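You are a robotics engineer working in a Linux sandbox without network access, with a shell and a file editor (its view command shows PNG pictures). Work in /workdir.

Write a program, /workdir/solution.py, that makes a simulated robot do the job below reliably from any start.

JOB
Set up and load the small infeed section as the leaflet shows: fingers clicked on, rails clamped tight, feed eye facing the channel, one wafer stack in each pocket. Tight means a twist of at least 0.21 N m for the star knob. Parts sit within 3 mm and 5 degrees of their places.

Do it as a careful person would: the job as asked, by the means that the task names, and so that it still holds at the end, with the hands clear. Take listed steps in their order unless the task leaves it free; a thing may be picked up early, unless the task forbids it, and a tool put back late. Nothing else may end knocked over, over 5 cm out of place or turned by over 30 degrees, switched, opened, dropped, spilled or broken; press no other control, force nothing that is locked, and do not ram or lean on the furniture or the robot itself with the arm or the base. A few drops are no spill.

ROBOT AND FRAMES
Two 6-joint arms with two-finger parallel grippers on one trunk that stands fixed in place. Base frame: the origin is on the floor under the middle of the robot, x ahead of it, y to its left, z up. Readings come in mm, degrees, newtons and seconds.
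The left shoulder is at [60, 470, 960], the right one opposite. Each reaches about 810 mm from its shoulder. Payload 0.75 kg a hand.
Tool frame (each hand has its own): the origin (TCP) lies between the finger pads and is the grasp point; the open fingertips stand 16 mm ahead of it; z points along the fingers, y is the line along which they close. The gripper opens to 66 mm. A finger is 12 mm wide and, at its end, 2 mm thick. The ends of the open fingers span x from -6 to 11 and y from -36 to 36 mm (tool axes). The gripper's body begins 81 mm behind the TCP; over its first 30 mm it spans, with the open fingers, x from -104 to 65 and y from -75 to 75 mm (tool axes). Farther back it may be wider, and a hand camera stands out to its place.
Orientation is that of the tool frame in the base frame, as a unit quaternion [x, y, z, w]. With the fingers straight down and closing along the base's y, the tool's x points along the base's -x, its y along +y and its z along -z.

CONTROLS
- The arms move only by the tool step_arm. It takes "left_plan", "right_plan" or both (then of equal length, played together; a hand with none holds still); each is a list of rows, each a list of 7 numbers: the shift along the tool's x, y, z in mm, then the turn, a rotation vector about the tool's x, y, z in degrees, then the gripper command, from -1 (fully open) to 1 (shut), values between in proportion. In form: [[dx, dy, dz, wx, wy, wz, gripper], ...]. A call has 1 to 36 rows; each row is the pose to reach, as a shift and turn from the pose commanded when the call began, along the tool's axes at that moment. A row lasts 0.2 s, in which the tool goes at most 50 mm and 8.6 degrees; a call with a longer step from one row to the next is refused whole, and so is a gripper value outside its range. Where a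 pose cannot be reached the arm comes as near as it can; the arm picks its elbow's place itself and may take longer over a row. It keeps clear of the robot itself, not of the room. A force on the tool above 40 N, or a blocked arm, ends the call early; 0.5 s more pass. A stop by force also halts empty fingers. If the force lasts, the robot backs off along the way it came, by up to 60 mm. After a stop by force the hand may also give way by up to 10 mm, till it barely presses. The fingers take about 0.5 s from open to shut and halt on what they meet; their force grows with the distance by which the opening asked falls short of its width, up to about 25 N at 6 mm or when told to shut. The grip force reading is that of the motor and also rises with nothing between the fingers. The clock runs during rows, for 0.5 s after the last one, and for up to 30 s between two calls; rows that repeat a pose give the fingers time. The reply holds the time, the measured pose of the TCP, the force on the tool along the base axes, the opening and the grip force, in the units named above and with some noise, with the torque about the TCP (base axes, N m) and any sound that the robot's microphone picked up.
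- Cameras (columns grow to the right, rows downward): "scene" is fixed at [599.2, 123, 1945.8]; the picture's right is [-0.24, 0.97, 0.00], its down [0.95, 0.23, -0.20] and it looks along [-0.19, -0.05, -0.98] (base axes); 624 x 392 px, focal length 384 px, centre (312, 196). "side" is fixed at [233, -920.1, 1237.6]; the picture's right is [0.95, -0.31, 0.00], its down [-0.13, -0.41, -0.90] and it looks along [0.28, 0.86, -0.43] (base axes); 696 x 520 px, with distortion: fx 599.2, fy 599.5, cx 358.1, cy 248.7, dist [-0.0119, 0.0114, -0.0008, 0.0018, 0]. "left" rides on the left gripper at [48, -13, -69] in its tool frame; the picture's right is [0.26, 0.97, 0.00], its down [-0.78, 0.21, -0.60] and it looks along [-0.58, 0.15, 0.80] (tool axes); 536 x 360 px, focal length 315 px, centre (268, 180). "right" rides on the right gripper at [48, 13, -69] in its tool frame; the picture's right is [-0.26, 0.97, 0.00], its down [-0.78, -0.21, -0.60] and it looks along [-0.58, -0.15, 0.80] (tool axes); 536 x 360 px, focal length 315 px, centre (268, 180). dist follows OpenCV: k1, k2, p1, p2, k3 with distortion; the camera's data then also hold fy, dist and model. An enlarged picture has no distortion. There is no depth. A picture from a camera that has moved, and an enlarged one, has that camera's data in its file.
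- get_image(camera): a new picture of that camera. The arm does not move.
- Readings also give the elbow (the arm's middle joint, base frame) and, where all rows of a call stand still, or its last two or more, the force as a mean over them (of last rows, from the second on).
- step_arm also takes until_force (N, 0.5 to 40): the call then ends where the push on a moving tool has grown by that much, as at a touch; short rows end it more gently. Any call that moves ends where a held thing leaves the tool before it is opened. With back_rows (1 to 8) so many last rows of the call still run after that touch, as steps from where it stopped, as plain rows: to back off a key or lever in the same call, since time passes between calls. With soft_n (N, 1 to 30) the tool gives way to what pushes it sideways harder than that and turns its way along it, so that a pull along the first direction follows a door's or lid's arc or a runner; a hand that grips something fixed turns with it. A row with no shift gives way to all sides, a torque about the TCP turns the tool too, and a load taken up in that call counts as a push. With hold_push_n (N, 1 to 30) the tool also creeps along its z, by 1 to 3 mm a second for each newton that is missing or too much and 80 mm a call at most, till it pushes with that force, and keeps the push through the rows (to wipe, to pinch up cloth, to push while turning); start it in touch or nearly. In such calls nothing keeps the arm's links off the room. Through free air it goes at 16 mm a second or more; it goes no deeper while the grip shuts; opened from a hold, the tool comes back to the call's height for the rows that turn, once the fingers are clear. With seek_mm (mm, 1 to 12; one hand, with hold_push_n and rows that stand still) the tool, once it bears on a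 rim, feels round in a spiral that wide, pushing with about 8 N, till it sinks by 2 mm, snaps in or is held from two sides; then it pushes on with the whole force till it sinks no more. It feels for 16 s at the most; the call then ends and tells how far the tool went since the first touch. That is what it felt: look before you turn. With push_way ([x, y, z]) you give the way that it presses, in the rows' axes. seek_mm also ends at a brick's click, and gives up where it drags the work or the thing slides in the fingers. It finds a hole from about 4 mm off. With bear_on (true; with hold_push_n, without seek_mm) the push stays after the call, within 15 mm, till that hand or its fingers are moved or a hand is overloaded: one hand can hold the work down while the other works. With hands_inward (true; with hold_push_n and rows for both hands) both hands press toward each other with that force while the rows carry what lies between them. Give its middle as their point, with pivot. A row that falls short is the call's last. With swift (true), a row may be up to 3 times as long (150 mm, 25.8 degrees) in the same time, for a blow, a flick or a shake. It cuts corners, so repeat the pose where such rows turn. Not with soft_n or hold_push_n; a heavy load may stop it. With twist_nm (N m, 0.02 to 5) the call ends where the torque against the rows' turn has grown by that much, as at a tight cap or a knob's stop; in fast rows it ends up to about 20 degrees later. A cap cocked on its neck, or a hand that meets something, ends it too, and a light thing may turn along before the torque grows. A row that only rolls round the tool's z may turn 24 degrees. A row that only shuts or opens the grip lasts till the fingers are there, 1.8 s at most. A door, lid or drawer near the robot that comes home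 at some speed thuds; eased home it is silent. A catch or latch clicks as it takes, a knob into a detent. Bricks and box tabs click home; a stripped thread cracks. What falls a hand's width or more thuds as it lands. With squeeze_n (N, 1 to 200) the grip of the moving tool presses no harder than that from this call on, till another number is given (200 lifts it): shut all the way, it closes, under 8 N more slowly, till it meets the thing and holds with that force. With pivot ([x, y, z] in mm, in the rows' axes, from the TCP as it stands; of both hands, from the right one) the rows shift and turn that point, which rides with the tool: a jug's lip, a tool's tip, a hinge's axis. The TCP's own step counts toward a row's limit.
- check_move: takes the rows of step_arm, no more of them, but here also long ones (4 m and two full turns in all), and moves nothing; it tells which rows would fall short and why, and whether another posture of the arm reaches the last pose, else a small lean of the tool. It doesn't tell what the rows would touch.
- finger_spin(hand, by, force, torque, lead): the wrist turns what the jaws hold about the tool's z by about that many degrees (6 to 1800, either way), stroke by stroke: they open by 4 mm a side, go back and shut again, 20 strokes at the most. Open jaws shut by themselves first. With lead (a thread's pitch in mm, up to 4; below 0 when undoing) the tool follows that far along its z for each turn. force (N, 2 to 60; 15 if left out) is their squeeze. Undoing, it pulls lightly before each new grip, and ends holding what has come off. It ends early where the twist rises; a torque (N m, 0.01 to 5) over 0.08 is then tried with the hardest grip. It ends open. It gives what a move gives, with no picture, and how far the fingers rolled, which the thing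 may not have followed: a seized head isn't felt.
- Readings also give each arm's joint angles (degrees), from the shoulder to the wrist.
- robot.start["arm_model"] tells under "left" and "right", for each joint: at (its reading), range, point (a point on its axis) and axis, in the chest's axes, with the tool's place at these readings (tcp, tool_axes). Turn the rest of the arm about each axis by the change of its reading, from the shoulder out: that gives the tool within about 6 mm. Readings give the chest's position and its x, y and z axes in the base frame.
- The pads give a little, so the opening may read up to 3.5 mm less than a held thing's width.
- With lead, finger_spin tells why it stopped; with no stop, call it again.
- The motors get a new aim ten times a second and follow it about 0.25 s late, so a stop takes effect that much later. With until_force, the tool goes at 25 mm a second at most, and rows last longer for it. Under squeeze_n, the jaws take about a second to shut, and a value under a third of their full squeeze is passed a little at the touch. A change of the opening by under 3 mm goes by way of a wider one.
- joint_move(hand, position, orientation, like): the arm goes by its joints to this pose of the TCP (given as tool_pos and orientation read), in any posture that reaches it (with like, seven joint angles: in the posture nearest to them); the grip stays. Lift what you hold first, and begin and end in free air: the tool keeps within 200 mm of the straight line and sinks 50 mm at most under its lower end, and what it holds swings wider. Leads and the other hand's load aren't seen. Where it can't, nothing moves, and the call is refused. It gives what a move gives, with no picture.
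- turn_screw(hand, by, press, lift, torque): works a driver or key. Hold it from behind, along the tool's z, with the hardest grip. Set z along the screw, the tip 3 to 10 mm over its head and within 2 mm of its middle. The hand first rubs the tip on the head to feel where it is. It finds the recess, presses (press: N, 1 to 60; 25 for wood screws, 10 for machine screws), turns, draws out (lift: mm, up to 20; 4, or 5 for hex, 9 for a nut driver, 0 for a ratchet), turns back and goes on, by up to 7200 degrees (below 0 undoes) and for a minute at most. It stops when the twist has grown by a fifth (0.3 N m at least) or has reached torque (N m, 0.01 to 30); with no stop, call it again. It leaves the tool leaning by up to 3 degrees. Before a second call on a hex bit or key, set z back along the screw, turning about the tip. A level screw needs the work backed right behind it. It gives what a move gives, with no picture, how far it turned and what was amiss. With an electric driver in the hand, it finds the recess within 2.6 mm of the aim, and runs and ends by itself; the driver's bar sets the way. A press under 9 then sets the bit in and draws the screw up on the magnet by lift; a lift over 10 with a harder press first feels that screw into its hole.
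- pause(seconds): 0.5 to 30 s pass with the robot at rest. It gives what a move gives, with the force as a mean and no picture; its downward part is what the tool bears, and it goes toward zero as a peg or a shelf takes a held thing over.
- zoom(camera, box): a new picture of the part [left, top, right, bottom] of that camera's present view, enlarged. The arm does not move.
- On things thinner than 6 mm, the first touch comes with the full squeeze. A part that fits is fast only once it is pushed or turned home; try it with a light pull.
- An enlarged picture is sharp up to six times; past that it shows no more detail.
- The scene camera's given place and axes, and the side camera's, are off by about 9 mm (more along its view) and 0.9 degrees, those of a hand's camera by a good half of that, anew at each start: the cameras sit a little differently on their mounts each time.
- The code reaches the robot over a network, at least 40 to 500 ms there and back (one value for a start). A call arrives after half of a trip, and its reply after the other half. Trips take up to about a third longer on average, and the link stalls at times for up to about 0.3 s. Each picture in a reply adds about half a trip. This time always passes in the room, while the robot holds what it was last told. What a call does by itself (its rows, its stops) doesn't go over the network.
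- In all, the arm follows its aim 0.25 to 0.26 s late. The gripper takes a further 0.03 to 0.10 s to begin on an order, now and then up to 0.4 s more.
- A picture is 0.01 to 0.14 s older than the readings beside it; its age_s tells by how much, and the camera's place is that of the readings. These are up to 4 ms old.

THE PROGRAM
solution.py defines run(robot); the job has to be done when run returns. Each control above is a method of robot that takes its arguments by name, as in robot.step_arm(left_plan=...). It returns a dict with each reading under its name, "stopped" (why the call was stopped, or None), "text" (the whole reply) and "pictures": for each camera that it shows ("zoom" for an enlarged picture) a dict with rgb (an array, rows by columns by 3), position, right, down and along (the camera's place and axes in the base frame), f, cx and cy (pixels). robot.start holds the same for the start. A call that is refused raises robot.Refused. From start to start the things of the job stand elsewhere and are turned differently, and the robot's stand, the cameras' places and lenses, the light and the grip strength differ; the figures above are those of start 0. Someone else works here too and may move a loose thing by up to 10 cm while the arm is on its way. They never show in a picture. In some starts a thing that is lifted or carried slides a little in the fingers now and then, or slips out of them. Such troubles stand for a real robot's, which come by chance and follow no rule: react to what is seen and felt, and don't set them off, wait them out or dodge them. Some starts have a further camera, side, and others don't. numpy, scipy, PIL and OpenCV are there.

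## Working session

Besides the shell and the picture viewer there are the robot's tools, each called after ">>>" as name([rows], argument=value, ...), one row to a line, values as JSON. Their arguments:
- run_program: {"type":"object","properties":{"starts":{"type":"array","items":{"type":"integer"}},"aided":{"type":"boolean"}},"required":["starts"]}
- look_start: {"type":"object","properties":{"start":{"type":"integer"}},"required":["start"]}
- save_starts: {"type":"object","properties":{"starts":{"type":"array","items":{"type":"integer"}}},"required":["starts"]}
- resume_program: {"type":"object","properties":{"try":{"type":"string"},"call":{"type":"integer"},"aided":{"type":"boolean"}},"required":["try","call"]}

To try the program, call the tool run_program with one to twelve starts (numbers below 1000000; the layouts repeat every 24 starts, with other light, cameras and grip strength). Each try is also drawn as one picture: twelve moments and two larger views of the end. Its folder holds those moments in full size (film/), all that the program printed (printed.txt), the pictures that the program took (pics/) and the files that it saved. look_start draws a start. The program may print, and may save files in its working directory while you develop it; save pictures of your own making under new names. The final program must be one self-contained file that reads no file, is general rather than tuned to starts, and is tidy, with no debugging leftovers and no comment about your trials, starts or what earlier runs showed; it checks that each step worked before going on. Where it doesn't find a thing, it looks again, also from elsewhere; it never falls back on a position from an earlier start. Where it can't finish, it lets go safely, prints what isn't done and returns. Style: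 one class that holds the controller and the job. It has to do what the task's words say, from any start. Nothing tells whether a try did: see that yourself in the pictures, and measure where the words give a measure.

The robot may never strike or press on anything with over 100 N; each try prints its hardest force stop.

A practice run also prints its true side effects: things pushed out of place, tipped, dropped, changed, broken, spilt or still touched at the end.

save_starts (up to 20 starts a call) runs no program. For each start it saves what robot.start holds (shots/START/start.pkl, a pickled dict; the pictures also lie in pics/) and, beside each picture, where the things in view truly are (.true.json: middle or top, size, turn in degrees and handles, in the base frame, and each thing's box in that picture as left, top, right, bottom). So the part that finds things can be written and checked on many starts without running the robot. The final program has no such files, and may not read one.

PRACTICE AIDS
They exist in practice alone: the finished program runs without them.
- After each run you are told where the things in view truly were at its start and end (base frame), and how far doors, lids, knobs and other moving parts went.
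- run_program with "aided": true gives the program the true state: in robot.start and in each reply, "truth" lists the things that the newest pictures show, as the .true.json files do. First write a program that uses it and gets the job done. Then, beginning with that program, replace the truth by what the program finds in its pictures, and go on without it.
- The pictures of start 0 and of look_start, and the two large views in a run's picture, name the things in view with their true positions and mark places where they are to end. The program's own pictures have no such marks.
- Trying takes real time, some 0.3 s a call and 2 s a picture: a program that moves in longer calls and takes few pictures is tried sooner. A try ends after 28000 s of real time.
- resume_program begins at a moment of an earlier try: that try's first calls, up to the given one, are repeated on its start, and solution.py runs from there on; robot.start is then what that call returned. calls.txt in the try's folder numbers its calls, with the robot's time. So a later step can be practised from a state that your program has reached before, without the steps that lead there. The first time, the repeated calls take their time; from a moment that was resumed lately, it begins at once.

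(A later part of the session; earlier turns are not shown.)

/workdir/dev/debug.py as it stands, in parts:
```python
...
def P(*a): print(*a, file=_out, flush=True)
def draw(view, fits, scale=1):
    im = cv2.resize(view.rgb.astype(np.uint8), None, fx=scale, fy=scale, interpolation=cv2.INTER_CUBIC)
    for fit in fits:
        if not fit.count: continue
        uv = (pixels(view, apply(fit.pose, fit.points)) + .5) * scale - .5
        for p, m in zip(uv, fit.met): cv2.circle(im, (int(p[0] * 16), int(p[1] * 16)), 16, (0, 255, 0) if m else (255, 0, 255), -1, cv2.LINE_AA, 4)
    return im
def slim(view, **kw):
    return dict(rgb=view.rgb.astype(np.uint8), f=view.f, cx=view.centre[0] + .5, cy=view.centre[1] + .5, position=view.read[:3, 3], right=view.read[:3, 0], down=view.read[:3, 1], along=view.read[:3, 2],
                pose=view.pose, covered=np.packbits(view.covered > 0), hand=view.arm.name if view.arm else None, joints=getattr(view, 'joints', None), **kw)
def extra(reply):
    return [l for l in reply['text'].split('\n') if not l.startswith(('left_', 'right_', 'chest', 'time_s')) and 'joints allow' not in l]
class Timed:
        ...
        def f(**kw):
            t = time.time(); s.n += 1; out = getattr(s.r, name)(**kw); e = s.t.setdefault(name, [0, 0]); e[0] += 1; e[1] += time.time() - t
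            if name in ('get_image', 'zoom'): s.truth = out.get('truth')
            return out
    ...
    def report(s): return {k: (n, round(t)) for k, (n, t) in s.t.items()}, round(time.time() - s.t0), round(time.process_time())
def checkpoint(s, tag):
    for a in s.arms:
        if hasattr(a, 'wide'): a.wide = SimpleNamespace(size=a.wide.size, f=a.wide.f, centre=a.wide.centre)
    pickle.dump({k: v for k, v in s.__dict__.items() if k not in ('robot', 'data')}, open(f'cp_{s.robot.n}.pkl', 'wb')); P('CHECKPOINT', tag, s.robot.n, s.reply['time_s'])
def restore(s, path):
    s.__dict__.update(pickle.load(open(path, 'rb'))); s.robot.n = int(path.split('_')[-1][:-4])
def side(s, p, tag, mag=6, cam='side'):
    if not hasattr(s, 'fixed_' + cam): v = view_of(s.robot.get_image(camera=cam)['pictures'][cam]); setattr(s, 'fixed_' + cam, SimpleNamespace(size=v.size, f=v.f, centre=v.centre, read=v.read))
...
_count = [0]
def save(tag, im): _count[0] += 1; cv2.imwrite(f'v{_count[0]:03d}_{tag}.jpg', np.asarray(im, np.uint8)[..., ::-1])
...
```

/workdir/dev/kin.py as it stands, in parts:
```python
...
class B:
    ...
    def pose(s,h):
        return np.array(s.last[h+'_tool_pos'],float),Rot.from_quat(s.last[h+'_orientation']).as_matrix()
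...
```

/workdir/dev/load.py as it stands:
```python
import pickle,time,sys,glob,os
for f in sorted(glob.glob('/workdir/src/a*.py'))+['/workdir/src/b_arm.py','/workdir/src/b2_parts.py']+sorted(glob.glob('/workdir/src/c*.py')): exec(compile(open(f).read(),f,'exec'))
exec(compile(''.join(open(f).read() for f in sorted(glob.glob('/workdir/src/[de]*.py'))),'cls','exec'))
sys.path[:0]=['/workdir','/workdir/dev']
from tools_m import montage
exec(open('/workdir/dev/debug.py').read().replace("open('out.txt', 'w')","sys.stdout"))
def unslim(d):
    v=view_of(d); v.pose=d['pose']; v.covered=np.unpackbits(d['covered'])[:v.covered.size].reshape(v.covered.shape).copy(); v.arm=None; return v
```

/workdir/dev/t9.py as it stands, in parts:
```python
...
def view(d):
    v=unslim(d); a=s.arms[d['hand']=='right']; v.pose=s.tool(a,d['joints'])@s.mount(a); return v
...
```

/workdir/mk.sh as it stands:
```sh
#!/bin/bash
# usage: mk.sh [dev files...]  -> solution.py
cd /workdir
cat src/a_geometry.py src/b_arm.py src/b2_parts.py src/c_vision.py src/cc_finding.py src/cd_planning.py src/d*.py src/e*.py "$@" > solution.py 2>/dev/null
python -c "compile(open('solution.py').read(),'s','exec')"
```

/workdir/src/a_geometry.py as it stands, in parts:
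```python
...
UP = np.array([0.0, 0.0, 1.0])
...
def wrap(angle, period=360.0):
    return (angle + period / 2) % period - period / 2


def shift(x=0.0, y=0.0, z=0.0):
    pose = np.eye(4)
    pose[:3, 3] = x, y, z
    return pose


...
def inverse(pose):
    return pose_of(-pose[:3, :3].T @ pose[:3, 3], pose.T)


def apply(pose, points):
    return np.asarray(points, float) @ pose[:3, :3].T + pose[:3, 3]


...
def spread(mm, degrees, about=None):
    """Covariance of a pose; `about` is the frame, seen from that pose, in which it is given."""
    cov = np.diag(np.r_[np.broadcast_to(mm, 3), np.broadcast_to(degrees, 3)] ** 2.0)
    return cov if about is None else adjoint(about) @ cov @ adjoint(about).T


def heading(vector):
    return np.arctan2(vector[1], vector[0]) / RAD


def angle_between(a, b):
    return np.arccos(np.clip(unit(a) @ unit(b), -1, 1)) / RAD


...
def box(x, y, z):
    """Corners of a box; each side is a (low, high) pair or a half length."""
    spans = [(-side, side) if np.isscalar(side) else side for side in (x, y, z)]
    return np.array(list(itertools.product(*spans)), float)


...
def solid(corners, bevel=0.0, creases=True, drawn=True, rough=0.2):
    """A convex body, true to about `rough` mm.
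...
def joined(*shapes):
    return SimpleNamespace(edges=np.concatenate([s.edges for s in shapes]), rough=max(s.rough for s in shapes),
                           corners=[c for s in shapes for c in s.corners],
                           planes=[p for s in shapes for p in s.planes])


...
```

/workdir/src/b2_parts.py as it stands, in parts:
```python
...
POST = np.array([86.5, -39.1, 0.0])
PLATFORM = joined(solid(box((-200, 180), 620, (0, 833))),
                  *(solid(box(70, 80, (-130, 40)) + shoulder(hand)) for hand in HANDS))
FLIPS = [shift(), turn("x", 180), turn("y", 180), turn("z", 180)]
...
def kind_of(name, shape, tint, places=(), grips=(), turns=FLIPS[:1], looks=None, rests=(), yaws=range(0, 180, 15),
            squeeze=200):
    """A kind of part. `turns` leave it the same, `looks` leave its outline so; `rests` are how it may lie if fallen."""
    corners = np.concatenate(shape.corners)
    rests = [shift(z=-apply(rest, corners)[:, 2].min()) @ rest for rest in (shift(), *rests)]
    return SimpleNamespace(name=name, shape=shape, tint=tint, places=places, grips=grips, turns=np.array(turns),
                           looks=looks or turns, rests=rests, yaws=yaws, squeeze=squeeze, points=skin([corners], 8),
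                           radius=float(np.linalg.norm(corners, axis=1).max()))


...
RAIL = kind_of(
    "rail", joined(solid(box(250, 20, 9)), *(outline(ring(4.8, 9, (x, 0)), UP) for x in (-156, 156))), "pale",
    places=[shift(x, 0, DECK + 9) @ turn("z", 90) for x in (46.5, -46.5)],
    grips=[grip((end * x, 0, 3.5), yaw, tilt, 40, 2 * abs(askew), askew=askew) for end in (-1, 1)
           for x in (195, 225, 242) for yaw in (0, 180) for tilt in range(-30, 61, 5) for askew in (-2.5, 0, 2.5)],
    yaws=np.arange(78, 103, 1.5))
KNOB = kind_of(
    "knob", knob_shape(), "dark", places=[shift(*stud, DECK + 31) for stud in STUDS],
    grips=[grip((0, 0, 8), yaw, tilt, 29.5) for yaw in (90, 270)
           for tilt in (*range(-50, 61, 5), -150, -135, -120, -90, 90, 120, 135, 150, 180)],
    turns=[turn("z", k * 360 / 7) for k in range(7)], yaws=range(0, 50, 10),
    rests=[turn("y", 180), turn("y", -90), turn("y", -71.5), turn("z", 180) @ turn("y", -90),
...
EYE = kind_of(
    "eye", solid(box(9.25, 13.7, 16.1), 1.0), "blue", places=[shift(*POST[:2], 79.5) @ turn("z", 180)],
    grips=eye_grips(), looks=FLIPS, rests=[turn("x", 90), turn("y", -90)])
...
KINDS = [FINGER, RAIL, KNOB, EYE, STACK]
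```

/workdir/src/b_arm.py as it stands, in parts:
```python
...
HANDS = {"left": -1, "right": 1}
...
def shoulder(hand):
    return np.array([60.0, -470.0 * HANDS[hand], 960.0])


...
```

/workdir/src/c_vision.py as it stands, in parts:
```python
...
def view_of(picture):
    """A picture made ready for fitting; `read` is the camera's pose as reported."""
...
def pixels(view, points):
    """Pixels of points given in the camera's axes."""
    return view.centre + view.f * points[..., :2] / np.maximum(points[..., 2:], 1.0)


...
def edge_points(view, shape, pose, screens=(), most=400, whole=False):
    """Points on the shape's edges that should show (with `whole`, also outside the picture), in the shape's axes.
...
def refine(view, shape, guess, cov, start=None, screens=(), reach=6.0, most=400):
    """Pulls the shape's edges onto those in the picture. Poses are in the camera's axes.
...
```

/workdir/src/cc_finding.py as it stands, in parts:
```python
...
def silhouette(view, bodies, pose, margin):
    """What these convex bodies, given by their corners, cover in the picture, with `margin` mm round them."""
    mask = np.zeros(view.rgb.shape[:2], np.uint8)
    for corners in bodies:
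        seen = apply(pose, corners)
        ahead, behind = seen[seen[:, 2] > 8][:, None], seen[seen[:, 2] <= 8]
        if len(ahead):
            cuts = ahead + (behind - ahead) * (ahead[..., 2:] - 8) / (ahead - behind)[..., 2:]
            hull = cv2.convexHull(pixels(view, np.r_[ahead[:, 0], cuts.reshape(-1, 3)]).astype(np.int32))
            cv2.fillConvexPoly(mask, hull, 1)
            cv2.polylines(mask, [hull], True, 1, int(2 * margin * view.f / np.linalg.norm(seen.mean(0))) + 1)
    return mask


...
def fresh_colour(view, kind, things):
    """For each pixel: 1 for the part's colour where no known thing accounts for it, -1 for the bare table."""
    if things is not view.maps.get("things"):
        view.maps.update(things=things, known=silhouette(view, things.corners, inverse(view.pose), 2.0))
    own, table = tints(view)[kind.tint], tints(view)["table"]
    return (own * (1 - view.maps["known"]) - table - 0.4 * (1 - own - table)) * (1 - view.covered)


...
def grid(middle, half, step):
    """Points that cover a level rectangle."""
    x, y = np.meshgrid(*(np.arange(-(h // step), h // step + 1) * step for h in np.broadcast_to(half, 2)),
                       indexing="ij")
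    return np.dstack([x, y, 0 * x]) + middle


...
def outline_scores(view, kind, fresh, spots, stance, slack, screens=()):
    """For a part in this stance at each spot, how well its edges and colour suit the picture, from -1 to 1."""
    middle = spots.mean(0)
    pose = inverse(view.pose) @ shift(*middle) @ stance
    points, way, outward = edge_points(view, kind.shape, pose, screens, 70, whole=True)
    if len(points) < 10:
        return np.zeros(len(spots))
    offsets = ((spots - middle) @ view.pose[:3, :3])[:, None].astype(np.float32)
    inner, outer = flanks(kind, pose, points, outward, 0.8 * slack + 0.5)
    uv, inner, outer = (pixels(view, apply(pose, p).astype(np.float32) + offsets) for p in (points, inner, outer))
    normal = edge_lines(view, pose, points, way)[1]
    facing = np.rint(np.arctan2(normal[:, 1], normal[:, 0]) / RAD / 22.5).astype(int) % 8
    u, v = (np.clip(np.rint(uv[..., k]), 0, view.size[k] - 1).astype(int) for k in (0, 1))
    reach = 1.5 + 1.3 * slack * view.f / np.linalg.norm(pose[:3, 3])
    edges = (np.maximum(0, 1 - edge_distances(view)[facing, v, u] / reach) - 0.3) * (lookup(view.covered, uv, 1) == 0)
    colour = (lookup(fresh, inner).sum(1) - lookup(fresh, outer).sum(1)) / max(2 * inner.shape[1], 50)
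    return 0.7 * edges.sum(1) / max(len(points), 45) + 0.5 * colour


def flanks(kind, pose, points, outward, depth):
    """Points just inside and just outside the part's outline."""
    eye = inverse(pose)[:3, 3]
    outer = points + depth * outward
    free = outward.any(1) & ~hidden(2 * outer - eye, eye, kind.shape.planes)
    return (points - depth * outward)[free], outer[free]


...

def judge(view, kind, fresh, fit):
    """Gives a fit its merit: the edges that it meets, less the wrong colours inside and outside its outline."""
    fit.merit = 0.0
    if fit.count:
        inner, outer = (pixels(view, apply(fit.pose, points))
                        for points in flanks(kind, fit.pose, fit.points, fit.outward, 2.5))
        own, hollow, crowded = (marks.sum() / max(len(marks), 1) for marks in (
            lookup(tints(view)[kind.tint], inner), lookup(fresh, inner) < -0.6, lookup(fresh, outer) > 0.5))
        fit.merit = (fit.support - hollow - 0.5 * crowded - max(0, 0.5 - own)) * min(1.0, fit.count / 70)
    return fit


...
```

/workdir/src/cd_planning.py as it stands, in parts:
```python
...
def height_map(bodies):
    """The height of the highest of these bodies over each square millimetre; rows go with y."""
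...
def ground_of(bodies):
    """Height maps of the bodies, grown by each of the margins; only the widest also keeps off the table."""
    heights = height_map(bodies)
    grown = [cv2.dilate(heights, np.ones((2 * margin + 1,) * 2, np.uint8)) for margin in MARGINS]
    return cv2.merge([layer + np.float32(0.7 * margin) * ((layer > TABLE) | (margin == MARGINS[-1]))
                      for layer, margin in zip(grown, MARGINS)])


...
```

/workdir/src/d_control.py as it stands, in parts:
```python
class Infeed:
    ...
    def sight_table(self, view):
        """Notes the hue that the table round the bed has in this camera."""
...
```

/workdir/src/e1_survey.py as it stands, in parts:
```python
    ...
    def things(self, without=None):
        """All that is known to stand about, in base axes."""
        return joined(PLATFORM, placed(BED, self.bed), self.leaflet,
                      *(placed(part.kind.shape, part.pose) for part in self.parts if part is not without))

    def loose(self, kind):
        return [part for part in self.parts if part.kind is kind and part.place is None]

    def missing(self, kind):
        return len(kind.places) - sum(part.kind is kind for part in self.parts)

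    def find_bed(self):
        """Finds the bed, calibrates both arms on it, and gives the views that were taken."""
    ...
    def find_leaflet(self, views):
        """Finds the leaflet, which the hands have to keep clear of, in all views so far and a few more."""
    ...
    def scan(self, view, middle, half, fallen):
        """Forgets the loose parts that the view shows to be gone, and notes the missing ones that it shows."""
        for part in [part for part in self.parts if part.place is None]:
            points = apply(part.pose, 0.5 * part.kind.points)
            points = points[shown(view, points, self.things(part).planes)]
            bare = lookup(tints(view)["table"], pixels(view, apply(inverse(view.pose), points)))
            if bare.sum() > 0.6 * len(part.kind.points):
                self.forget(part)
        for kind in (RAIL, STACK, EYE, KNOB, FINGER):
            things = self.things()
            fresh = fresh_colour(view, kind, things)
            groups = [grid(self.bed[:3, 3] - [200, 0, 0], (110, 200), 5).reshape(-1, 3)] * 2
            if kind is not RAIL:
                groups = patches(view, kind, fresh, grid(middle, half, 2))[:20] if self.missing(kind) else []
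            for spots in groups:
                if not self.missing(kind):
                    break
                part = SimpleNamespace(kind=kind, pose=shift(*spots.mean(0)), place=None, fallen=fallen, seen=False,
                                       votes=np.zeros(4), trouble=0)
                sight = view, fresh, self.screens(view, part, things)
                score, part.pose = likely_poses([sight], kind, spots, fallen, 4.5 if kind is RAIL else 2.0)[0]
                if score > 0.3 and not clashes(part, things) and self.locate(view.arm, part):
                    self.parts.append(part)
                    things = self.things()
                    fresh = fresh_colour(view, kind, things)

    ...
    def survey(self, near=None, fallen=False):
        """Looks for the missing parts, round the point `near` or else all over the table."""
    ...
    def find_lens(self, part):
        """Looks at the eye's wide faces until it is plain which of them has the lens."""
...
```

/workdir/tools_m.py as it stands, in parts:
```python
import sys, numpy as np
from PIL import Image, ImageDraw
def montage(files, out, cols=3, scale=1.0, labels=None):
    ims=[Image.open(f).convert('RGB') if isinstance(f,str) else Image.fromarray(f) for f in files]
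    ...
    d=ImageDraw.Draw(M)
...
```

```bash
cd /workdir && cat > dev/t20.py <<'E'
exec(open('/workdir/dev/load.py').read())
D=pickle.load(open('runs/012_start6/data.pkl','rb')); V=D['data']
class Fake(Infeed):
    def look(s,arm,at=None,size=100):
        w=s.cur; seen=apply(inverse(w.pose),at); half=w.size/2*np.clip(size*w.f/seen[2]/w.size[1],1/6,.9); m=np.clip(pixels(w,seen),half,w.size-half); b=np.r_[m-half,m+half].astype(int); k=2
        v=view_of(dict(rgb=cv2.resize(w.rgb[b[1]:b[3],b[0]:b[2]],None,fx=k,fy=k,interpolation=cv2.INTER_LINEAR),f=w.f*k,cx=(w.centre[0]+.5-b[0])*k,cy=(w.centre[1]+.5-b[1])*k,position=w.read[:3,3],right=w.read[:3,0],down=w.read[:3,1],along=w.read[:3,2]))
        v.pose,v.arm,v.hue=w.pose,arm,arm.hue; v.covered=cv2.resize(w.covered[b[1]:b[3],b[0]:b[2]],None,fx=k,fy=k); return v
    def locate(s,arm,part):
        t=time.time(); p=part.pose; r=super().locate(arm,part); print('   ',part.kind.name,p[:2,3],r,part.pose[:3,3],round(heading(part.pose[:,0])),round(time.time()-t,2),part.votes if part.kind is EYE else ''); return r
s=Fake(SimpleNamespace(start=pickle.load(open('shots/6/start.pkl','rb')))); s.bed=shift(z=-.6)@D['bed']
for a,e in zip(s.arms,D['errors']): a.errors=e
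def get(i):
    v=unslim(V[i]); v.arm=s.arms[V[i]['hand']=='right']; v.arm.joints=V[i]['joints']; v.hue=v.arm.hue; return v
views=[get(i) for i in range(16)]
for v in views: s.sight_table(v)
print([a.hue for a in s.arms])
s.tour=lambda *a: iter(views[-2:]); t=time.time(); s.find_leaflet(views[:-2]); print(s.leaflet.corners[0][[0,2]],time.time()-t)
for i in (56,58,60,66,100,104,108,110):
    s.cur=get(i); t=time.time(); s.scan(s.cur,s.bed[:3,3]-[20,0,0],np.array([290,600]),False); print(i,round(time.time()-t,1),[s.missing(k) for k in KINDS])
t=time.time(); g=ground_of(s.things()); print(time.time()-t,g.dtype)
pickle.dump((s.bed,s.leaflet,[(p.kind.name,p.pose) for p in s.parts]),open('tmp/s6.pkl','wb'))
E
python dev/t20.py
```

```text
[array([-0.14,  0.  ,  0.06], dtype=float32), array([-0.14,  0.  ,  0.05], dtype=float32)]
[[ 620.89 -327.19  755.97]
 [ 680.96   52.08  755.97]] 4.083950519561768
    knob [483.9  351.08] False [483.9  351.08 753.4 ] 40 0.24 
    knob [547.9  253.08] False [547.9  253.08 753.4 ] 20 0.23 
    knob [715.9  311.08] False [715.9  311.08 753.4 ] 20 0.14 
    finger [351.9  375.08] False [351.9  375.08 764.8 ] 15 0.32 
    finger [369.9  267.08] False [369.9  267.08 764.8 ] 15 0.34 
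    finger [413.9  357.08] True [413.89 356.13 765.01] 59 0.25 
    finger [479.9  261.08] True [480.31 261.45 764.77] 63 0.29 
    finger [503.9  463.08] True [504.43 462.88 764.9 ] 119 0.24 
56 3.4 [4, 2, 4, 1, 6]
    rail [ 368.9  -100.92] False [ 368.9  -100.92  749.4 ] 90 0.25 
    rail [ 368.9  -100.92] False [ 368.9  -100.92  749.4 ] 90 0.2 
58 2.1 [4, 2, 4, 1, 6]
    knob [483.9  353.08] True [484.15 352.25 753.39] 39 0.2 
    knob [549.9  253.08] False [549.9  253.08 753.4 ] 20 0.21 
    knob [715.9  313.08] False [715.9  313.08 753.4 ] 20 0.15 
    finger [551.9  429.08] True [550.84 428.87 764.92] 70 0.21 
60 1.6 [3, 2, 3, 1, 6]
    knob [641.9  153.08] False [641.9  153.08 753.4 ] 40 0.23 
66 1.3 [3, 2, 3, 1, 6]
    rail [ 368.9  -100.92] False [ 368.9  -100.92  749.4 ] 90 0.21 
    rail [ 368.9  -100.92] False [ 368.9  -100.92  749.4 ] 90 0.22 
    stack [ 289.9  -552.92] True [ 289.26 -554.37  764.6 ] 123 0.28 
    stack [ 317.9  -420.92] True [ 318.16 -418.86  764.31] 155 0.33 
    stack [ 379.9  -554.92] True [ 377.91 -545.1   764.57] 96 0.26 
    stack [ 479.9  -542.92] True [ 480.68 -542.98  764.56] 78 0.25 
    stack [ 477.9  -426.92] True [ 477.78 -428.86  764.57] 4 0.39 
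    finger [ 277.9  -250.92] False [ 277.9  -250.92  764.8 ] 90 0.31 
    finger [ 277.9  -192.92] False [ 277.9  -192.92  764.8 ] 90 0.43 
    finger [ 277.9  -190.92] False [ 277.9  -190.92  764.8 ] 90 0.45 
100 5.7 [3, 2, 3, 1, 1]
    stack [ 375.9  -328.92] False [ 375.9  -328.92  764.4 ] 0 0.72 
    finger [ 357.9  -334.92] False [ 357.9  -334.92  764.8 ] 90 0.3 
    finger [ 357.9  -262.92] False [ 357.9  -262.92  764.8 ] 90 0.33 
104 2.9 [3, 2, 3, 1, 1]
    stack [ 721.9  -446.92] True [ 720.74 -447.56  764.39] 159 0.83 
108 2.2 [3, 2, 3, 1, 0]
110 1.2 [3, 2, 3, 1, 0]
0.0772864818572998 float32
```

```bash
cd /workdir && cat > dev/t21.py <<'E'
exec(open('/workdir/dev/t20.py').read().split('for i in (56')[0])
_j=judge; fs=[]
def judge(view,kind,fresh,fit):
    _j(view,kind,fresh,fit)
    if kind is RAIL:
        print('      ',fit.count,round(fit.support,2),round(fit.merit,2)); fs.append(f'tmp/c{len(fs)}.png'); cv2.imwrite(fs[-1],cv2.resize(draw(view,[fit])[...,::-1],(536,360)))
    return fit
for i in (58,100,104):
    s.cur=v=get(i); s.scan(s.cur,s.bed[:3,3]-[20,0,0],np.array([290,600]),False)
    for k in (EYE,RAIL):
        fs.append(f'tmp/c{len(fs)}.png'); cv2.imwrite(fs[-1],np.dstack([127+127*fresh_colour(v,k,s.things())]*3))
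montage(fs,'tmp/m1.png',4,0.7,['']*24)
E
python dev/t21.py | grep -v "finger\|stack"
```

```text
[array([-0.14,  0.  ,  0.06], dtype=float32), array([-0.14,  0.  ,  0.05], dtype=float32)]
[[ 620.89 -327.19  755.97]
 [ 680.96   52.08  755.97]] 3.8842222690582275
       206 0.68 -0.21
    rail [ 368.9  -100.92] False [ 368.9  -100.92  749.4 ] 90 0.22 
       206 0.68 -0.21
    rail [ 368.9  -100.92] False [ 368.9  -100.92  749.4 ] 90 0.21 
       138 0.88 0.51
    rail [ 368.9  -100.92] False [ 368.9  -100.92  749.4 ] 90 0.19 
       138 0.88 0.51
    rail [ 368.9  -100.92] False [ 368.9  -100.92  749.4 ] 90 0.21 [ WARN:0@6.945] global loadsave.cpp:1063 imwrite_ Unsupported depth image for selected encoder is fallbacked to CV_8U.
```

View /workdir/tmp/m1.png

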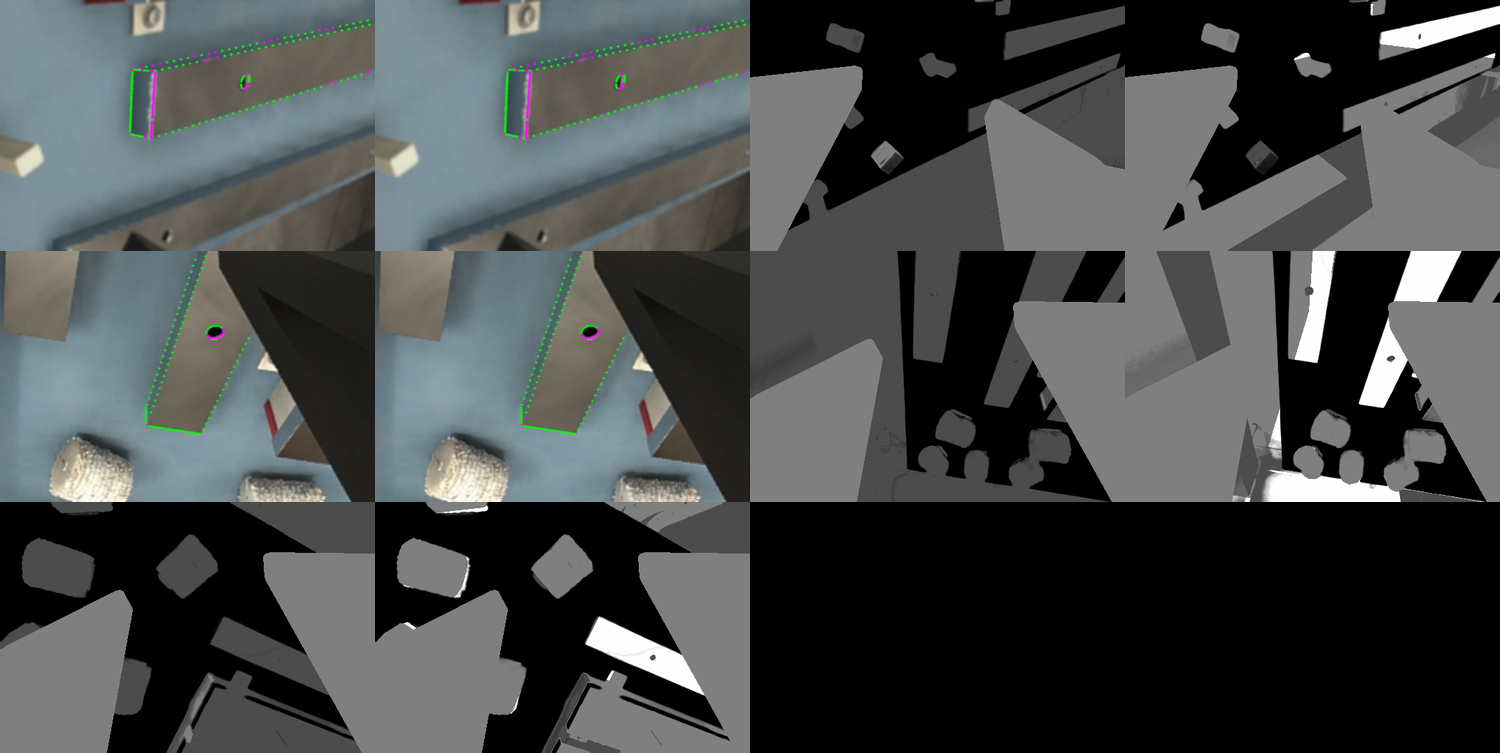

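```bash
cd /workdir && python - <<'E'
p='/workdir/src/b2_parts.py'; s=open(p).read()
s=s.replace('''PLATFORM = joined(solid(box((-200, 180), 620, (0, 833))),
                  *(solid(box(70, 80, (-130, 40)) + shoulder(hand)) for hand in HANDS))''','''PLATFORM = solid(box((-200, 180), 620, (800, 833)))
SHOULDERS = joined(*(solid(box(60, 60, (-130, 30)) + shoulder(hand)) for hand in HANDS))''')
s=s.replace("            squeeze=200):","            squeeze=200, face=None):").replace("name=name, shape=shape, tint=tint,","name=name, shape=shape, face=face or shape, tint=tint,")
s=s.replace("    yaws=np.arange(78, 103, 1.5))","    yaws=np.arange(78, 103, 1.5), face=solid(box(250, 20, (8.8, 9)), creases=False))")
open(p,'w').write(s)
p='/workdir/src/cd_planning.py'; s=open(p).read()
s=s.replace("heights = height_map(bodies)","heights = height_map(joined(bodies, SHOULDERS))"); open(p,'w').write(s)
p='/workdir/src/cc_finding.py'; s=open(p).read()
s=s.replace("edge_points(view, kind.shape, pose, screens, 70, whole=True)","edge_points(view, kind.face, pose, screens, 70, whole=True)").replace("eye, kind.shape.planes)","eye, kind.face.planes)")
s=s.replace("def judge(view, kind, fresh, fit):","def judge(view, kind, fresh, fit, screens):").replace('''        inner, outer = (pixels(view, apply(fit.pose, points))
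                        for points in flanks(kind, fit.pose, fit.points, fit.outward, 2.5))''','''        points, _, outward = edge_points(view, kind.face, fit.pose, screens)
        inner, outer = (pixels(view, apply(fit.pose, flank)) for flank in flanks(kind, fit.pose, points, outward, 2.5))''')
open(p,'w').write(s)
p='/workdir/src/e1_survey.py'; s=open(p).read()
s=s.replace("judge(view, kind, fresh, fit)","judge(view, kind, fresh, fit, screens)")
s=s.replace("groups = [grid(self.bed[:3, 3] - [200, 0, 0], (110, 200), 5).reshape(-1, 3)] * 2","groups = np.array_split(grid(self.bed[:3, 3] - [195, 0, 0], (100, 200), 5).reshape(-1, 3), 4)")
open(p,'w').write(s)
E
cat > dev/log.py <<'E'

_last = {}
_judge = judge
def judge(view, kind, fresh, fit, screens):
    _judge(view, kind, fresh, fit, screens); _last.setdefault('fits', []).append(fit); _last['view'] = view; return fit
def pstr(T): return '%s yaw %.1f tilt %.1f' % (T[:3, 3].round(1), heading(T[:, 0]), angle_between(T[:3, 2], UP))
def vs_truth(s, kind, T):
    ts = [t for t in s.robot.truth or [] if kind.name in t['name']]
    if not ts: return ''
    t = min(ts, key=lambda t: np.linalg.norm(t['centre'] - T[:3, 3])); d = T[:3, 3] - t['centre']
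    return '' if np.linalg.norm(d) > 40 else 'TRUE d %s %.1f t%s' % (d.round(1), wrap(heading(T[:, 0]) - t['yaw'], 360 / 7 if kind is KNOB else 180), t['tilt'])
class Logged(Infeed):
    data = []
    def t(s): return '[%d %.0f]' % (s.robot.n, s.reply['time_s'])
    def note(s, reply):
        super().note(reply)
        if reply is not s.robot.start and extra(reply): P('   !', s.t(), extra(reply))
    def locate(s, arm, part, *a):
        _last['fits'] = []; before = part.pose; was = part.seen; ok = super().locate(arm, part, *a); fit = max(_last['fits'], key=lambda f: f.merit); v = _last['view']
        save(part.kind.name + ('' if ok else '_no'), draw(v, [fit])); s.data.append(slim(v, what='zoom', kind=part.kind.name, guess=before, ok=ok, n=_count[0], hue=v.hue, truth=s.robot.truth, seen=was, fallen=part.fallen, parts=[(p.kind.name, p.pose) for p in s.parts if p is not part]))
        P('   locate v%03d' % _count[0], arm.name[0], part.kind.name, ok, 'merit %.2f sup %.2f n %d' % (fit.merit, fit.support, fit.count), pstr(part.pose), 'moved', (part.pose - before)[:3, 3].round(1), vs_truth(s, part.kind, part.pose), part.votes if part.kind is EYE else ''); return ok
    def scan(s, view, *a):
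        t = time.process_time(); s.data.append(slim(view, what='wide', hue=view.hue, n=_count[0] + 1, truth=s.robot.truth, parts=[(p.kind.name, p.pose) for p in s.parts])); save('wide', view.rgb); n = _count[0]; super().scan(view, *a)
        P('  scan v%03d' % n, s.t(), view.arm.name, view.pose[:3, 3].round(), 'missing', [s.missing(k) for k in KINDS], 'cpu %.1f' % (time.process_time() - t))
    def dump(s):
        pickle.dump(dict(data=s.data, bed=s.bed, leaflet=s.leaflet, errors=[a.errors for a in s.arms], parts=[(p.kind.name, p.pose) for p in s.parts]), open('data.pkl', 'wb')); P(s.robot.report(), s.t())
E
cat > dev/r.py <<'E'
def run(robot):
    s = Logged(Timed(robot)); P(time.strftime('%X'))
    try:
        views = s.find_bed(); P('bed', s.t(), pstr(s.bed), [round(x.misfit) for x in s.sightings], [a.hue for a in s.arms])
        s.find_leaflet(views); P('leaflet', s.t(), len(views), s.leaflet.corners[0][[0, 2]].ravel())
        for v in views[-2:]: save('leaflet', draw(v, [refine(v, s.leaflet, inverse(v.pose), spread(.01, .0001))]))
        s.survey()
        for p in s.loose(EYE): s.find_lens(p)
        checkpoint(s, 'survey')
    except Exception: P(traceback.format_exc())
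    s.dump(); P(time.strftime('%X'))
E
python - <<'E'
p='/workdir/dev/debug.py'; s=open(p).read()
s=s.replace("if hasattr(a, 'wide'): a.wide = SimpleNamespace(size=a.wide.size, f=a.wide.f, centre=a.wide.centre)","if a.wide: a.wide = SimpleNamespace(size=a.wide.size, f=a.wide.f, centre=a.wide.centre)")
s=s.replace("s.robot.n = int(path.split('_')[-1][:-4])","s.robot.n = int(path.split('_')[-1][:-4])\n    for p in s.parts + [a.part for a in s.arms if a.part]: p.kind = {k.name: k for k in KINDS}[p.kind.name]")
open(p,'w').write(s)
p='/workdir/src/cc_finding.py'; s=open(p).read()
s=s.replace("mask = np.zeros(view.rgb.shape[:2], np.uint8)","mask = np.zeros(view.size[::-1], np.uint8)"); open(p,'w').write(s)
E
cat > src/e2_handling.py <<'E'
    def check_hold(self, arm):
        pass
E
./mk.sh dev/debug.py dev/log.py dev/r.py; python dev/t20.py | tail -22
```

```text
    finger [341.9  373.08] True [350.82 375.87 764.58] 19 0.22 
    finger [369.9  267.08] True [370.08 268.1  764.78] 18 0.21 
58 2.3 [2, 0, 4, 0, 6]
    knob [483.9  353.08] True [484.15 352.25 753.39] 39 0.19 
    knob [549.9  253.08] False [549.9  253.08 753.4 ] 20 0.19 
    knob [715.9  313.08] False [715.9  313.08 753.4 ] 20 0.14 
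    finger [551.9  429.08] True [550.84 428.87 764.92] 70 0.19 
60 0.9 [1, 0, 3, 0, 6]
    knob [641.9  153.08] False [641.9  153.08 753.4 ] 40 0.2 
66 0.6 [1, 0, 3, 0, 6]
    stack [ 289.9  -552.92] True [ 289.26 -554.37  764.6 ] 123 0.2 
    stack [ 317.9  -420.92] True [ 318.16 -418.86  764.31] 155 0.27 
    stack [ 379.9  -554.92] True [ 377.91 -545.1   764.57] 96 0.23 
    stack [ 479.9  -542.92] True [ 480.68 -542.98  764.56] 78 0.21 
    stack [ 477.9  -426.92] True [ 477.78 -428.86  764.57] 4 0.33 
100 2.3 [1, 0, 3, 0, 1]
    finger [ 193.9  -310.92] False [ 193.9  -310.92  764.8 ] 135 0.26 
104 0.5 [1, 0, 3, 0, 1]
    stack [ 721.9  -446.92] True [ 720.74 -447.56  764.39] 159 0.57 
108 0.9 [1, 0, 3, 0, 0]
110 0.2 [1, 0, 3, 0, 0]
0.07006144523620605 float32
```

>>> run_program(starts=[0,1,12,15], aided=true)

```text
start 0: the program ran to its end; ended at 183 s after 80 calls; force stops 0; side effects: none; picture: runs/018_start0/film.png
truly, at the start (base frame, mm): short guide rail middle [377.0, -34.0, 749.0], turned -94.0 degrees; short guide rail middle [459.0, 10.0, 749.0], turned -90.0 degrees; small wafer stack middle [578.0, -315.0, 764.0], turned -43.0 degrees; small wafer stack middle [478.0, -369.0, 764.0], turned 111.0 degrees; small wafer stack middle [448.0, -478.0, 764.0], turned -47.0 degrees; small wafer stack middle [405.0, -347.0, 764.0], turned -89.0 degrees; small wafer stack middle [774.0, -312.0, 764.0], turned -152.0 degrees; small wafer stack middle [673.0, -373.0, 764.0], turned -14.0 degrees; pusher finger middle [655.0, 353.0, 764.0], turned -80.0 degrees; pusher finger middle [517.0, 495.0, 764.0], turned 12.0 degrees; pusher finger middle [747.0, 413.0, 764.0], turned 25.0 degrees; pusher finger middle [694.0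, 295.0, 764.0], turned 61.0 degrees; pusher finger middle [378.0, 474.0, 764.0], turned -145.0 degrees; pusher finger middle [387.0, 337.0, 764.0], turned 129.0 degrees; pusher finger middle [520.0, 16.0, 764.0], turned 68.0 degrees; star knob middle [373.0, 389.0, 753.0], turned 138.0 degrees
truly, at the end (base frame, mm): short guide rail middle [377.0, -34.0, 749.0], turned -94.0 degrees; short guide rail middle [459.0, 10.0, 749.0], turned -90.0 degrees; small wafer stack middle [578.0, -315.0, 764.0], turned -43.0 degrees; small wafer stack middle [478.0, -369.0, 764.0], turned 111.0 degrees; small wafer stack middle [448.0, -478.0, 764.0], turned -47.0 degrees; small wafer stack middle [405.0, -347.0, 764.0], turned -89.0 degrees; small wafer stack middle [774.0, -312.0, 764.0], turned -152.0 degrees; small wafer stack middle [673.0, -373.0, 764.0], turned -14.0 degrees; pusher finger middle [655.0, 353.0, 764.0], turned -80.0 degrees; pusher finger middle [517.0, 495.0, 764.0], turned 12.0 degrees; pusher finger middle [747.0, 413.0, 764.0], turned 25.0 degrees; pusher finger middle [694.0, 295.0, 764.0], turned 61.0 degrees; pusher finger middle [378.0, 474.0, 764.0], turned -145.0 degrees; pusher finger middle [387.0, 337.0, 764.0], turned 129.0 degrees; pusher finger middle [520.0, 16.0, 764.0], turned 68.0 degrees; star knob middle [373.0, 389.0, 753.0], turned 138.0 degrees

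start 1: the program ran to its end; ended at 205 s after 76 calls; force stops 0; side effects: none; picture: runs/018_start1/film.png
truly, at the start (base frame, mm): short guide rail middle [301.0, -14.0, 749.0], turned -91.0 degrees; short guide rail middle [370.0, -16.0, 749.0], turned -90.0 degrees; small wafer stack middle [306.0, -524.0, 764.0], turned 66.0 degrees; small wafer stack middle [496.0, -342.0, 764.0], turned 104.0 degrees; small wafer stack middle [633.0, -380.0, 764.0], turned 158.0 degrees; small wafer stack middle [633.0, -135.0, 764.0], turned -68.0 degrees; small wafer stack middle [411.0, -540.0, 764.0], turned 174.0 degrees; small wafer stack middle [390.0, -396.0, 764.0], turned -9.0 degrees; pusher finger middle [672.0, 379.0, 764.0], turned -78.0 degrees; pusher finger middle [609.0, 334.0, 764.0], turned 101.0 degrees; pusher finger middle [508.0, 286.0, 764.0], turned 22.0 degrees; pusher finger middle [579.0, 380.0, 764.0], turned -4.0 degrees; pusher finger middle [317.0, 399.0, 764.0], turned 8.0 degrees; pusher finger middle [369.0, 392.0, 764.0], turned -72.0 degrees; pusher finger middle [448.0, 393.0, 764.0], turned 75.0 degrees; star knob middle [492.0, 331.0, 753.0], turned -83.0 degrees
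truly, at the end (base frame, mm): short guide rail middle [301.0, -14.0, 749.0], turned -91.0 degrees; short guide rail middle [370.0, -16.0, 749.0], turned -90.0 degrees; small wafer stack middle [306.0, -524.0, 764.0], turned 66.0 degrees; small wafer stack middle [496.0, -342.0, 764.0], turned 104.0 degrees; small wafer stack middle [633.0, -380.0, 764.0], turned 158.0 degrees; small wafer stack middle [633.0, -135.0, 764.0], turned -68.0 degrees; small wafer stack middle [411.0, -540.0, 764.0], turned 174.0 degrees; small wafer stack middle [390.0, -396.0, 764.0], turned -9.0 degrees; pusher finger middle [672.0, 379.0, 764.0], turned -78.0 degrees; pusher finger middle [609.0, 334.0, 764.0], turned 101.0 degrees; pusher finger middle [508.0, 286.0, 764.0], turned 22.0 degrees; pusher finger middle [579.0, 380.0, 764.0], turned -4.0 degrees; pusher finger middle [317.0, 399.0, 764.0], turned 8.0 degrees; pusher finger middle [369.0, 392.0, 764.0], turned -72.0 degrees; pusher finger middle [448.0, 393.0, 764.0], turned 75.0 degrees; star knob middle [492.0, 331.0, 753.0], turned -83.0 degrees

start 12: the program ran to its end; ended at 172 s after 80 calls; force stops 0; side effects: none; picture: runs/018_start12/film.png
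truly, at the start (base frame, mm): short guide rail middle [342.0, -137.0, 749.0], turned -88.0 degrees; short guide rail middle [409.0, -124.0, 749.0], turned -90.0 degrees; small wafer stack middle [560.0, -597.0, 764.0], turned 160.0 degrees; small wafer stack middle [335.0, -531.0, 764.0], turned 162.0 degrees; small wafer stack middle [470.0, -464.0, 764.0], turned -99.0 degrees; small wafer stack middle [439.0, -543.0, 764.0], turned -70.0 degrees; small wafer stack middle [669.0, -449.0, 764.0], turned -112.0 degrees; small wafer stack middle [723.0, -558.0, 764.0], turned 117.0 degrees; pusher finger middle [468.0, 37.0, 764.0], turned 60.0 degrees; pusher finger middle [291.0, 198.0, 764.0], turned -67.0 degrees; pusher finger middle [515.0, 208.0, 764.0], turned 85.0 degrees; pusher finger middle [640.0, 314.0, 764.0], turned 52.0 degrees; pusher finger middle [464.0, 273.0, 764.0], turned -172.0 degrees; pusher finger middle [447.0, 376.0, 764.0], turned 164.0 degrees; pusher finger middle [429.0, 338.0, 764.0], turned 171.0 degrees; star knob middle [590.0, 206.0, 753.0], turned -56.0 degrees
truly, at the end (base frame, mm): short guide rail middle [342.0, -137.0, 749.0], turned -88.0 degrees; short guide rail middle [409.0, -124.0, 749.0], turned -90.0 degrees; small wafer stack middle [560.0, -597.0, 764.0], turned 160.0 degrees; small wafer stack middle [335.0, -531.0, 764.0], turned 162.0 degrees; small wafer stack middle [470.0, -464.0, 764.0], turned -99.0 degrees; small wafer stack middle [439.0, -543.0, 764.0], turned -70.0 degrees; small wafer stack middle [669.0, -449.0, 764.0], turned -112.0 degrees; small wafer stack middle [723.0, -558.0, 764.0], turned 117.0 degrees; pusher finger middle [468.0, 37.0, 764.0], turned 60.0 degrees; pusher finger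 middle [291.0, 198.0, 764.0], turned -67.0 degrees; pusher finger middle [515.0, 208.0, 764.0], turned 85.0 degrees; pusher finger middle [640.0, 314.0, 764.0], turned 52.0 degrees; pusher finger middle [464.0, 273.0, 764.0], turned -172.0 degrees; pusher finger middle [447.0, 376.0, 764.0], turned 164.0 degrees; pusher finger middle [429.0, 338.0, 764.0], turned 171.0 degrees; star knob middle [590.0, 206.0, 753.0], turned -56.0 degrees

start 15: the program ran to its end; ended at 175 s after 81 calls; force stops 0; side effects: none; picture: runs/018_start15/film.png
truly, at the start (base frame, mm): short guide rail middle [282.0, -28.0, 749.0], turned -86.0 degrees; short guide rail middle [373.0, -71.0, 749.0], turned -91.0 degrees; small wafer stack middle [400.0, -420.0, 764.0], turned 167.0 degrees; small wafer stack middle [626.0, -391.0, 764.0], turned -18.0 degrees; small wafer stack middle [318.0, -373.0, 764.0], turned -125.0 degrees; small wafer stack middle [650.0, -307.0, 764.0], turned 57.0 degrees; small wafer stack middle [484.0, -339.0, 764.0], turned -38.0 degrees; small wafer stack middle [296.0, -499.0, 764.0], turned 92.0 degrees; pusher finger middle [316.0, 388.0, 764.0], turned -145.0 degrees; pusher finger middle [483.0, 362.0, 764.0], turned 168.0 degrees; pusher finger middle [529.0, 372.0, 764.0], turned -170.0 degrees; pusher finger middle [316.0, 304.0, 764.0], turned 3.0 degrees; pusher finger middle [714.0, 490.0, 764.0], turned 115.0 degrees; pusher finger middle [524.0, 328.0, 764.0], turned -104.0 degrees; pusher finger middle [649.0, 80.0, 764.0], turned -67.0 degrees; star knob middle [572.0, 445.0, 753.0], turned -178.0 degrees
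truly, at the end (base frame, mm): short guide rail middle [282.0, -28.0, 749.0], turned -86.0 degrees; short guide rail middle [373.0, -71.0, 749.0], turned -91.0 degrees; small wafer stack middle [400.0, -420.0, 764.0], turned 167.0 degrees; small wafer stack middle [626.0, -391.0, 764.0], turned -18.0 degrees; small wafer stack middle [318.0, -373.0, 764.0], turned -125.0 degrees; small wafer stack middle [650.0, -307.0, 764.0], turned 57.0 degrees; small wafer stack middle [484.0, -339.0, 764.0], turned -38.0 degrees; small wafer stack middle [296.0, -499.0, 764.0], turned 92.0 degrees; pusher finger middle [316.0, 388.0, 764.0], turned -145.0 degrees; pusher finger middle [483.0, 362.0, 764.0], turned 168.0 degrees; pusher finger middle [529.0, 372.0, 764.0], turned -170.0 degrees; pusher finger middle [316.0, 304.0, 764.0], turned 3.0 degrees; pusher finger middle [714.0, 490.0, 764.0], turned 115.0 degrees; pusher finger middle [524.0, 328.0, 764.0], turned -104.0 degrees; pusher finger middle [649.0, 80.0, 764.0], turned -67.0 degrees; star knob middle [572.0, 445.0, 753.0], turned -178.0 degrees
```

```bash
cd /workdir; for k in 0 1 12 15; do echo == $k; grep -v "locate.*True" runs/018_start$k/out.txt | cut -c1-190; done; grep -h "locate.*True" runs/018_start*/out.txt | sed 's/ yaw.*moved \[[^]]*\]//; s/n \([0-9]*\) \[[^]]*\]/n \1/; s/   locate //; s/True merit //' | sort -k3,3 -k4,4n | awk '{c[$3]++; if (c[$3]<=5) print}'
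```

```text
== 0
15:46:10
bed [41 119] [606.   33.9 739.9] yaw 0.4 tilt 0.0 [1, 0, 1, 1, 0, 1, 1, 1, 0, 0, 1, 1, 1, 1, 0, 0] [array([-0.17,  0.  ,  0.16], dtype=float32), array([-0.09,  0.  ,  0.1 ], dtype=float32)]
leaflet [45 130] 14 [ 724.17 -182.61  755.36  744.27  200.87  755.36]
   locate v011 r finger False merit 0.18 sup 0.39 n 243 [ 377.9 -270.2  764.2] yaw 90.0 tilt 0.0 moved [0. 0. 0.]  
   locate v012 r finger False merit 0.15 sup 0.38 n 148 [ 381.9 -212.2  764.2] yaw 90.0 tilt 0.0 moved [0. 0. 0.]  
  scan v003 [56 137] right [ 387. -210. 1063.] missing [7, 1, 4, 1, 0] cpu 5.5
   locate v023 l finger False merit 0.30 sup 0.66 n 116 [777.9 197.8 764.2] yaw 0.0 tilt 0.0 moved [0. 0. 0.]  
  scan v013 [69 154] left [ 383.  256. 1055.] missing [2, 1, 1, 0, 0] cpu 5.3
  scan v024 [73 168] left [ 402.  234. 1063.] missing [1, 0, 1, 0, 0] cpu 1.2
  scan v027 [77 174] left [ 522.  487. 1063.] missing [0, 0, 0, 0, 0] cpu 1.0
CHECKPOINT survey 80 182.4
({'joint_move': (2, 1), 'step_arm': (30, 68), 'get_image': (24, 15), 'zoom': (24, 16)}, 127, 24) [80 182]
15:48:17
== 1
15:46:13
bed [41 135] [505.7 -18.8 740.5] yaw -0.1 tilt 0.0 [1, 0, 1, 1, 0, 1, 0, 1, 0, 0, 0, 0, 0, 0, 0, 0] [array([-0.15,  0.  ,  0.11], dtype=float32), array([-0.15,  0.  ,  0.1 ], dtype=float32)]
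leaflet [45 146] 14 [ 681.91 -247.08  756.04  681.91  136.92  756.04]
   locate v005 r stack False merit 0.30 sup 0.62 n 140 [ 371.7 -238.9  764.5] yaw 90.0 tilt 0.0 moved [0. 0. 0.]  
   locate v009 r finger False merit 0.13 sup 0.41 n 223 [ 363.7 -256.9  764.9] yaw 0.0 tilt 0.0 moved [0. 0. 0.]  
  scan v003 [55 155] right [ 290. -260. 1063.] missing [5, 2, 4, 1, 2] cpu 5.5
  scan v012 [68 171] right [ 265.  -69. 1060.] missing [0, 0, 1, 0, 2] cpu 5.2
  scan v024 [72 193] left [ 276.  398. 1062.] missing [0, 0, 0, 0, 2] cpu 0.6
  scan v026 [76 202] left [ 425.  193. 1056.] missing [0, 0, 0, 0, 0] cpu 1.1
CHECKPOINT survey 76 201.7
({'joint_move': (2, 1), 'step_arm': (29, 78), 'get_image': (23, 17), 'zoom': (22, 20)}, 142, 23) [76 202]
15:48:35
== 12
15:46:10
bed [41 117] [ 548.8 -116.9  739.2] yaw -0.1 tilt 0.0 [0, 0, 1, 2, 2, 3, 1, 2, 0, 0, 1, 3, 1, 1, 1, 0] [array([-0.21,  0.  ,  0.16], dtype=float32), array([-0.14,  0.  ,  0.11], dtype=float3
leaflet [45 127] 14 [ 709.   -317.46  754.63  729.1    66.01  754.63]
   locate v005 r stack False merit 0.08 sup 0.66 n 176 [ 396.5 -347.4  763.1] yaw 0.0 tilt 0.0 moved [0. 0. 0.]  
   locate v010 r finger False merit 0.33 sup 0.53 n 234 [ 414.5 -363.4  763.5] yaw 90.0 tilt 0.0 moved [0. 0. 0.]  
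   locate v011 r finger False merit 0.35 sup 0.48 n 196 [ 416.5 -225.4  763.5] yaw 90.0 tilt 0.0 moved [0. 0. 0.]  
  scan v003 [55 134] right [ 420. -314. 1054.] missing [7, 2, 4, 1, 1] cpu 5.4
  scan v012 [67 146] right [ 238.   66. 1018.] missing [2, 1, 1, 0, 1] cpu 5.5
  scan v023 [70 156] right [ 322.  -90. 1062.] missing [2, 0, 1, 0, 1] cpu 0.7
   locate v027 r finger False merit 0.27 sup 0.48 n 227 [ 782.5 -715.4  763.5] yaw 120.0 tilt 0.0 moved [0. 0. 0.]  
  scan v025 [74 160] right [ 487. -327. 1055.] missing [2, 0, 1, 0, 0] cpu 1.3
  scan v028 [80 170] left [ 315.  326. 1063.] missing [0, 0, 0, 0, 0] cpu 1.5
CHECKPOINT survey 80 169.7
({'joint_move': (2, 1), 'step_arm': (30, 66), 'get_image': (24, 13), 'zoom': (24, 15)}, 124, 26) [80 170]
15:48:14
== 15
15:46:09
bed [43 118] [506.1  22.3 740.2] yaw -1.0 tilt 0.0 [0, 0, 1, 9, 0, 0, 1, 1, 0, 0, 1, 1, 0, 0, 0, 0] [array([-0.19,  0.  ,  0.14], dtype=float32), array([-0.16,  0.  ,  0.12], dtype=float32)]
leaflet [47 126] 14 [686.41 -69.39 755.66 666.32 314.09 755.66]
   locate v006 r stack False merit 0.06 sup 0.49 n 178 [ 300.1 -255.8  764.1] yaw 0.0 tilt 0.0 moved [0. 0. 0.]  
   locate v012 r finger False merit 0.19 sup 0.44 n 324 [ 282.1 -271.8  764.5] yaw 90.0 tilt 0.0 moved [0. 0. 0.]  
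  scan v003 [58 133] right [ 286. -227. 1063.] missing [7, 1, 4, 1, 0] cpu 5.5
   locate v016 r finger False merit 0.07 sup 0.42 n 309 [266.1  28.2 764.5] yaw 90.0 tilt 0.0 moved [0. 0. 0.]  
  scan v013 [68 145] right [ 268.  -28. 1056.] missing [2, 1, 3, 0, 0] cpu 4.7
  scan v022 [74 160] left [ 277.  428. 1062.] missing [1, 1, 1, 0, 0] cpu 2.1
  scan v026 [78 168] left [ 592.  388. 1058.] missing [0, 1, 0, 0, 0] cpu 1.7
  scan v029 [81 174] left [ 487.  108. 1060.] missing [0, 0, 0, 0, 0] cpu 0.6
CHECKPOINT survey 81 174.0
({'joint_move': (2, 1), 'step_arm': (32, 72), 'get_image': (24, 13), 'zoom': (23, 15)}, 130, 26) [81 174]
15:48:19
v014 r eye 0.72 sup 0.72 n 300  [ 0.   0.  -0.6 -0.6]
v014 r eye 0.85 sup 0.86 n 236  [1.4 0.  0.  0. ]
v015 r eye 0.86 sup 0.86 n 332  [ 0.   0.  -0.6 -0.6]
v030 l eye 0.89 sup 0.89 n 312  [ 0.    0.   -0.75 -0.77]
v014 l eye 0.93 sup 0.93 n 286  [ 0.    0.   -0.15 -0.17]
v020 r finger 0.73 sup 0.80 n 265 TRUE d [ 7.  -6.8  0.3] -2.0 t0 
v010 r finger 0.76 sup 0.80 n 242  
v018 r finger 0.78 sup 0.78 n 138 TRUE d [-9.9  2.9 -0.5] 0.4 t0 
v021 l finger 0.78 sup 0.78 n 250 TRUE d [-0.2  5.1  0.1] 2.9 t0 
v022 r finger 0.79 sup 0.80 n 326 TRUE d [-6.7  3.9 -0.6] -0.0 t0 
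v017 r knob 0.77 sup 0.84 n 171  
v015 r knob 0.81 sup 0.81 n 214  
v015 l knob 0.85 sup 0.86 n 217 TRUE d [-0.9  2.5 -0.1] 0.3 t0 
v016 r knob 0.86 sup 0.87 n 252 TRUE d [-8.1  2.7 -0.8] -0.0 t0 
v017 l knob 0.86 sup 0.88 n 202  
v025 l rail 0.72 sup 0.72 n 170 TRUE d [ 2.4  2.8 -0.1] 0.9 t0 
v013 r rail 0.86 sup 0.87 n 162 TRUE d [0.7 0.6 0.3] 0.3 t0 
v030 l rail 0.96 sup 0.97 n 195 TRUE d [ 0.6 -3.5 -0.2] -1.0 t0 
v004 r rail 0.97 sup 0.97 n 185 TRUE d [-0.3 -5.1  0.1] -0.8 t0 
v013 r rail 0.98 sup 0.98 n 188 TRUE d [-9.1  1.5 -0.9] 0.0 t0 
v028 l stack 0.60 sup 0.91 n 46  
v009 r stack 0.61 sup 0.74 n 107  
v027 l stack 0.61 sup 0.81 n 108  
v010 r stack 0.62 sup 0.82 n 80  
v004 r stack 0.79 sup 0.80 n 177 TRUE d [-6.2 -1.6 -0.8] 1.7 t0 
```

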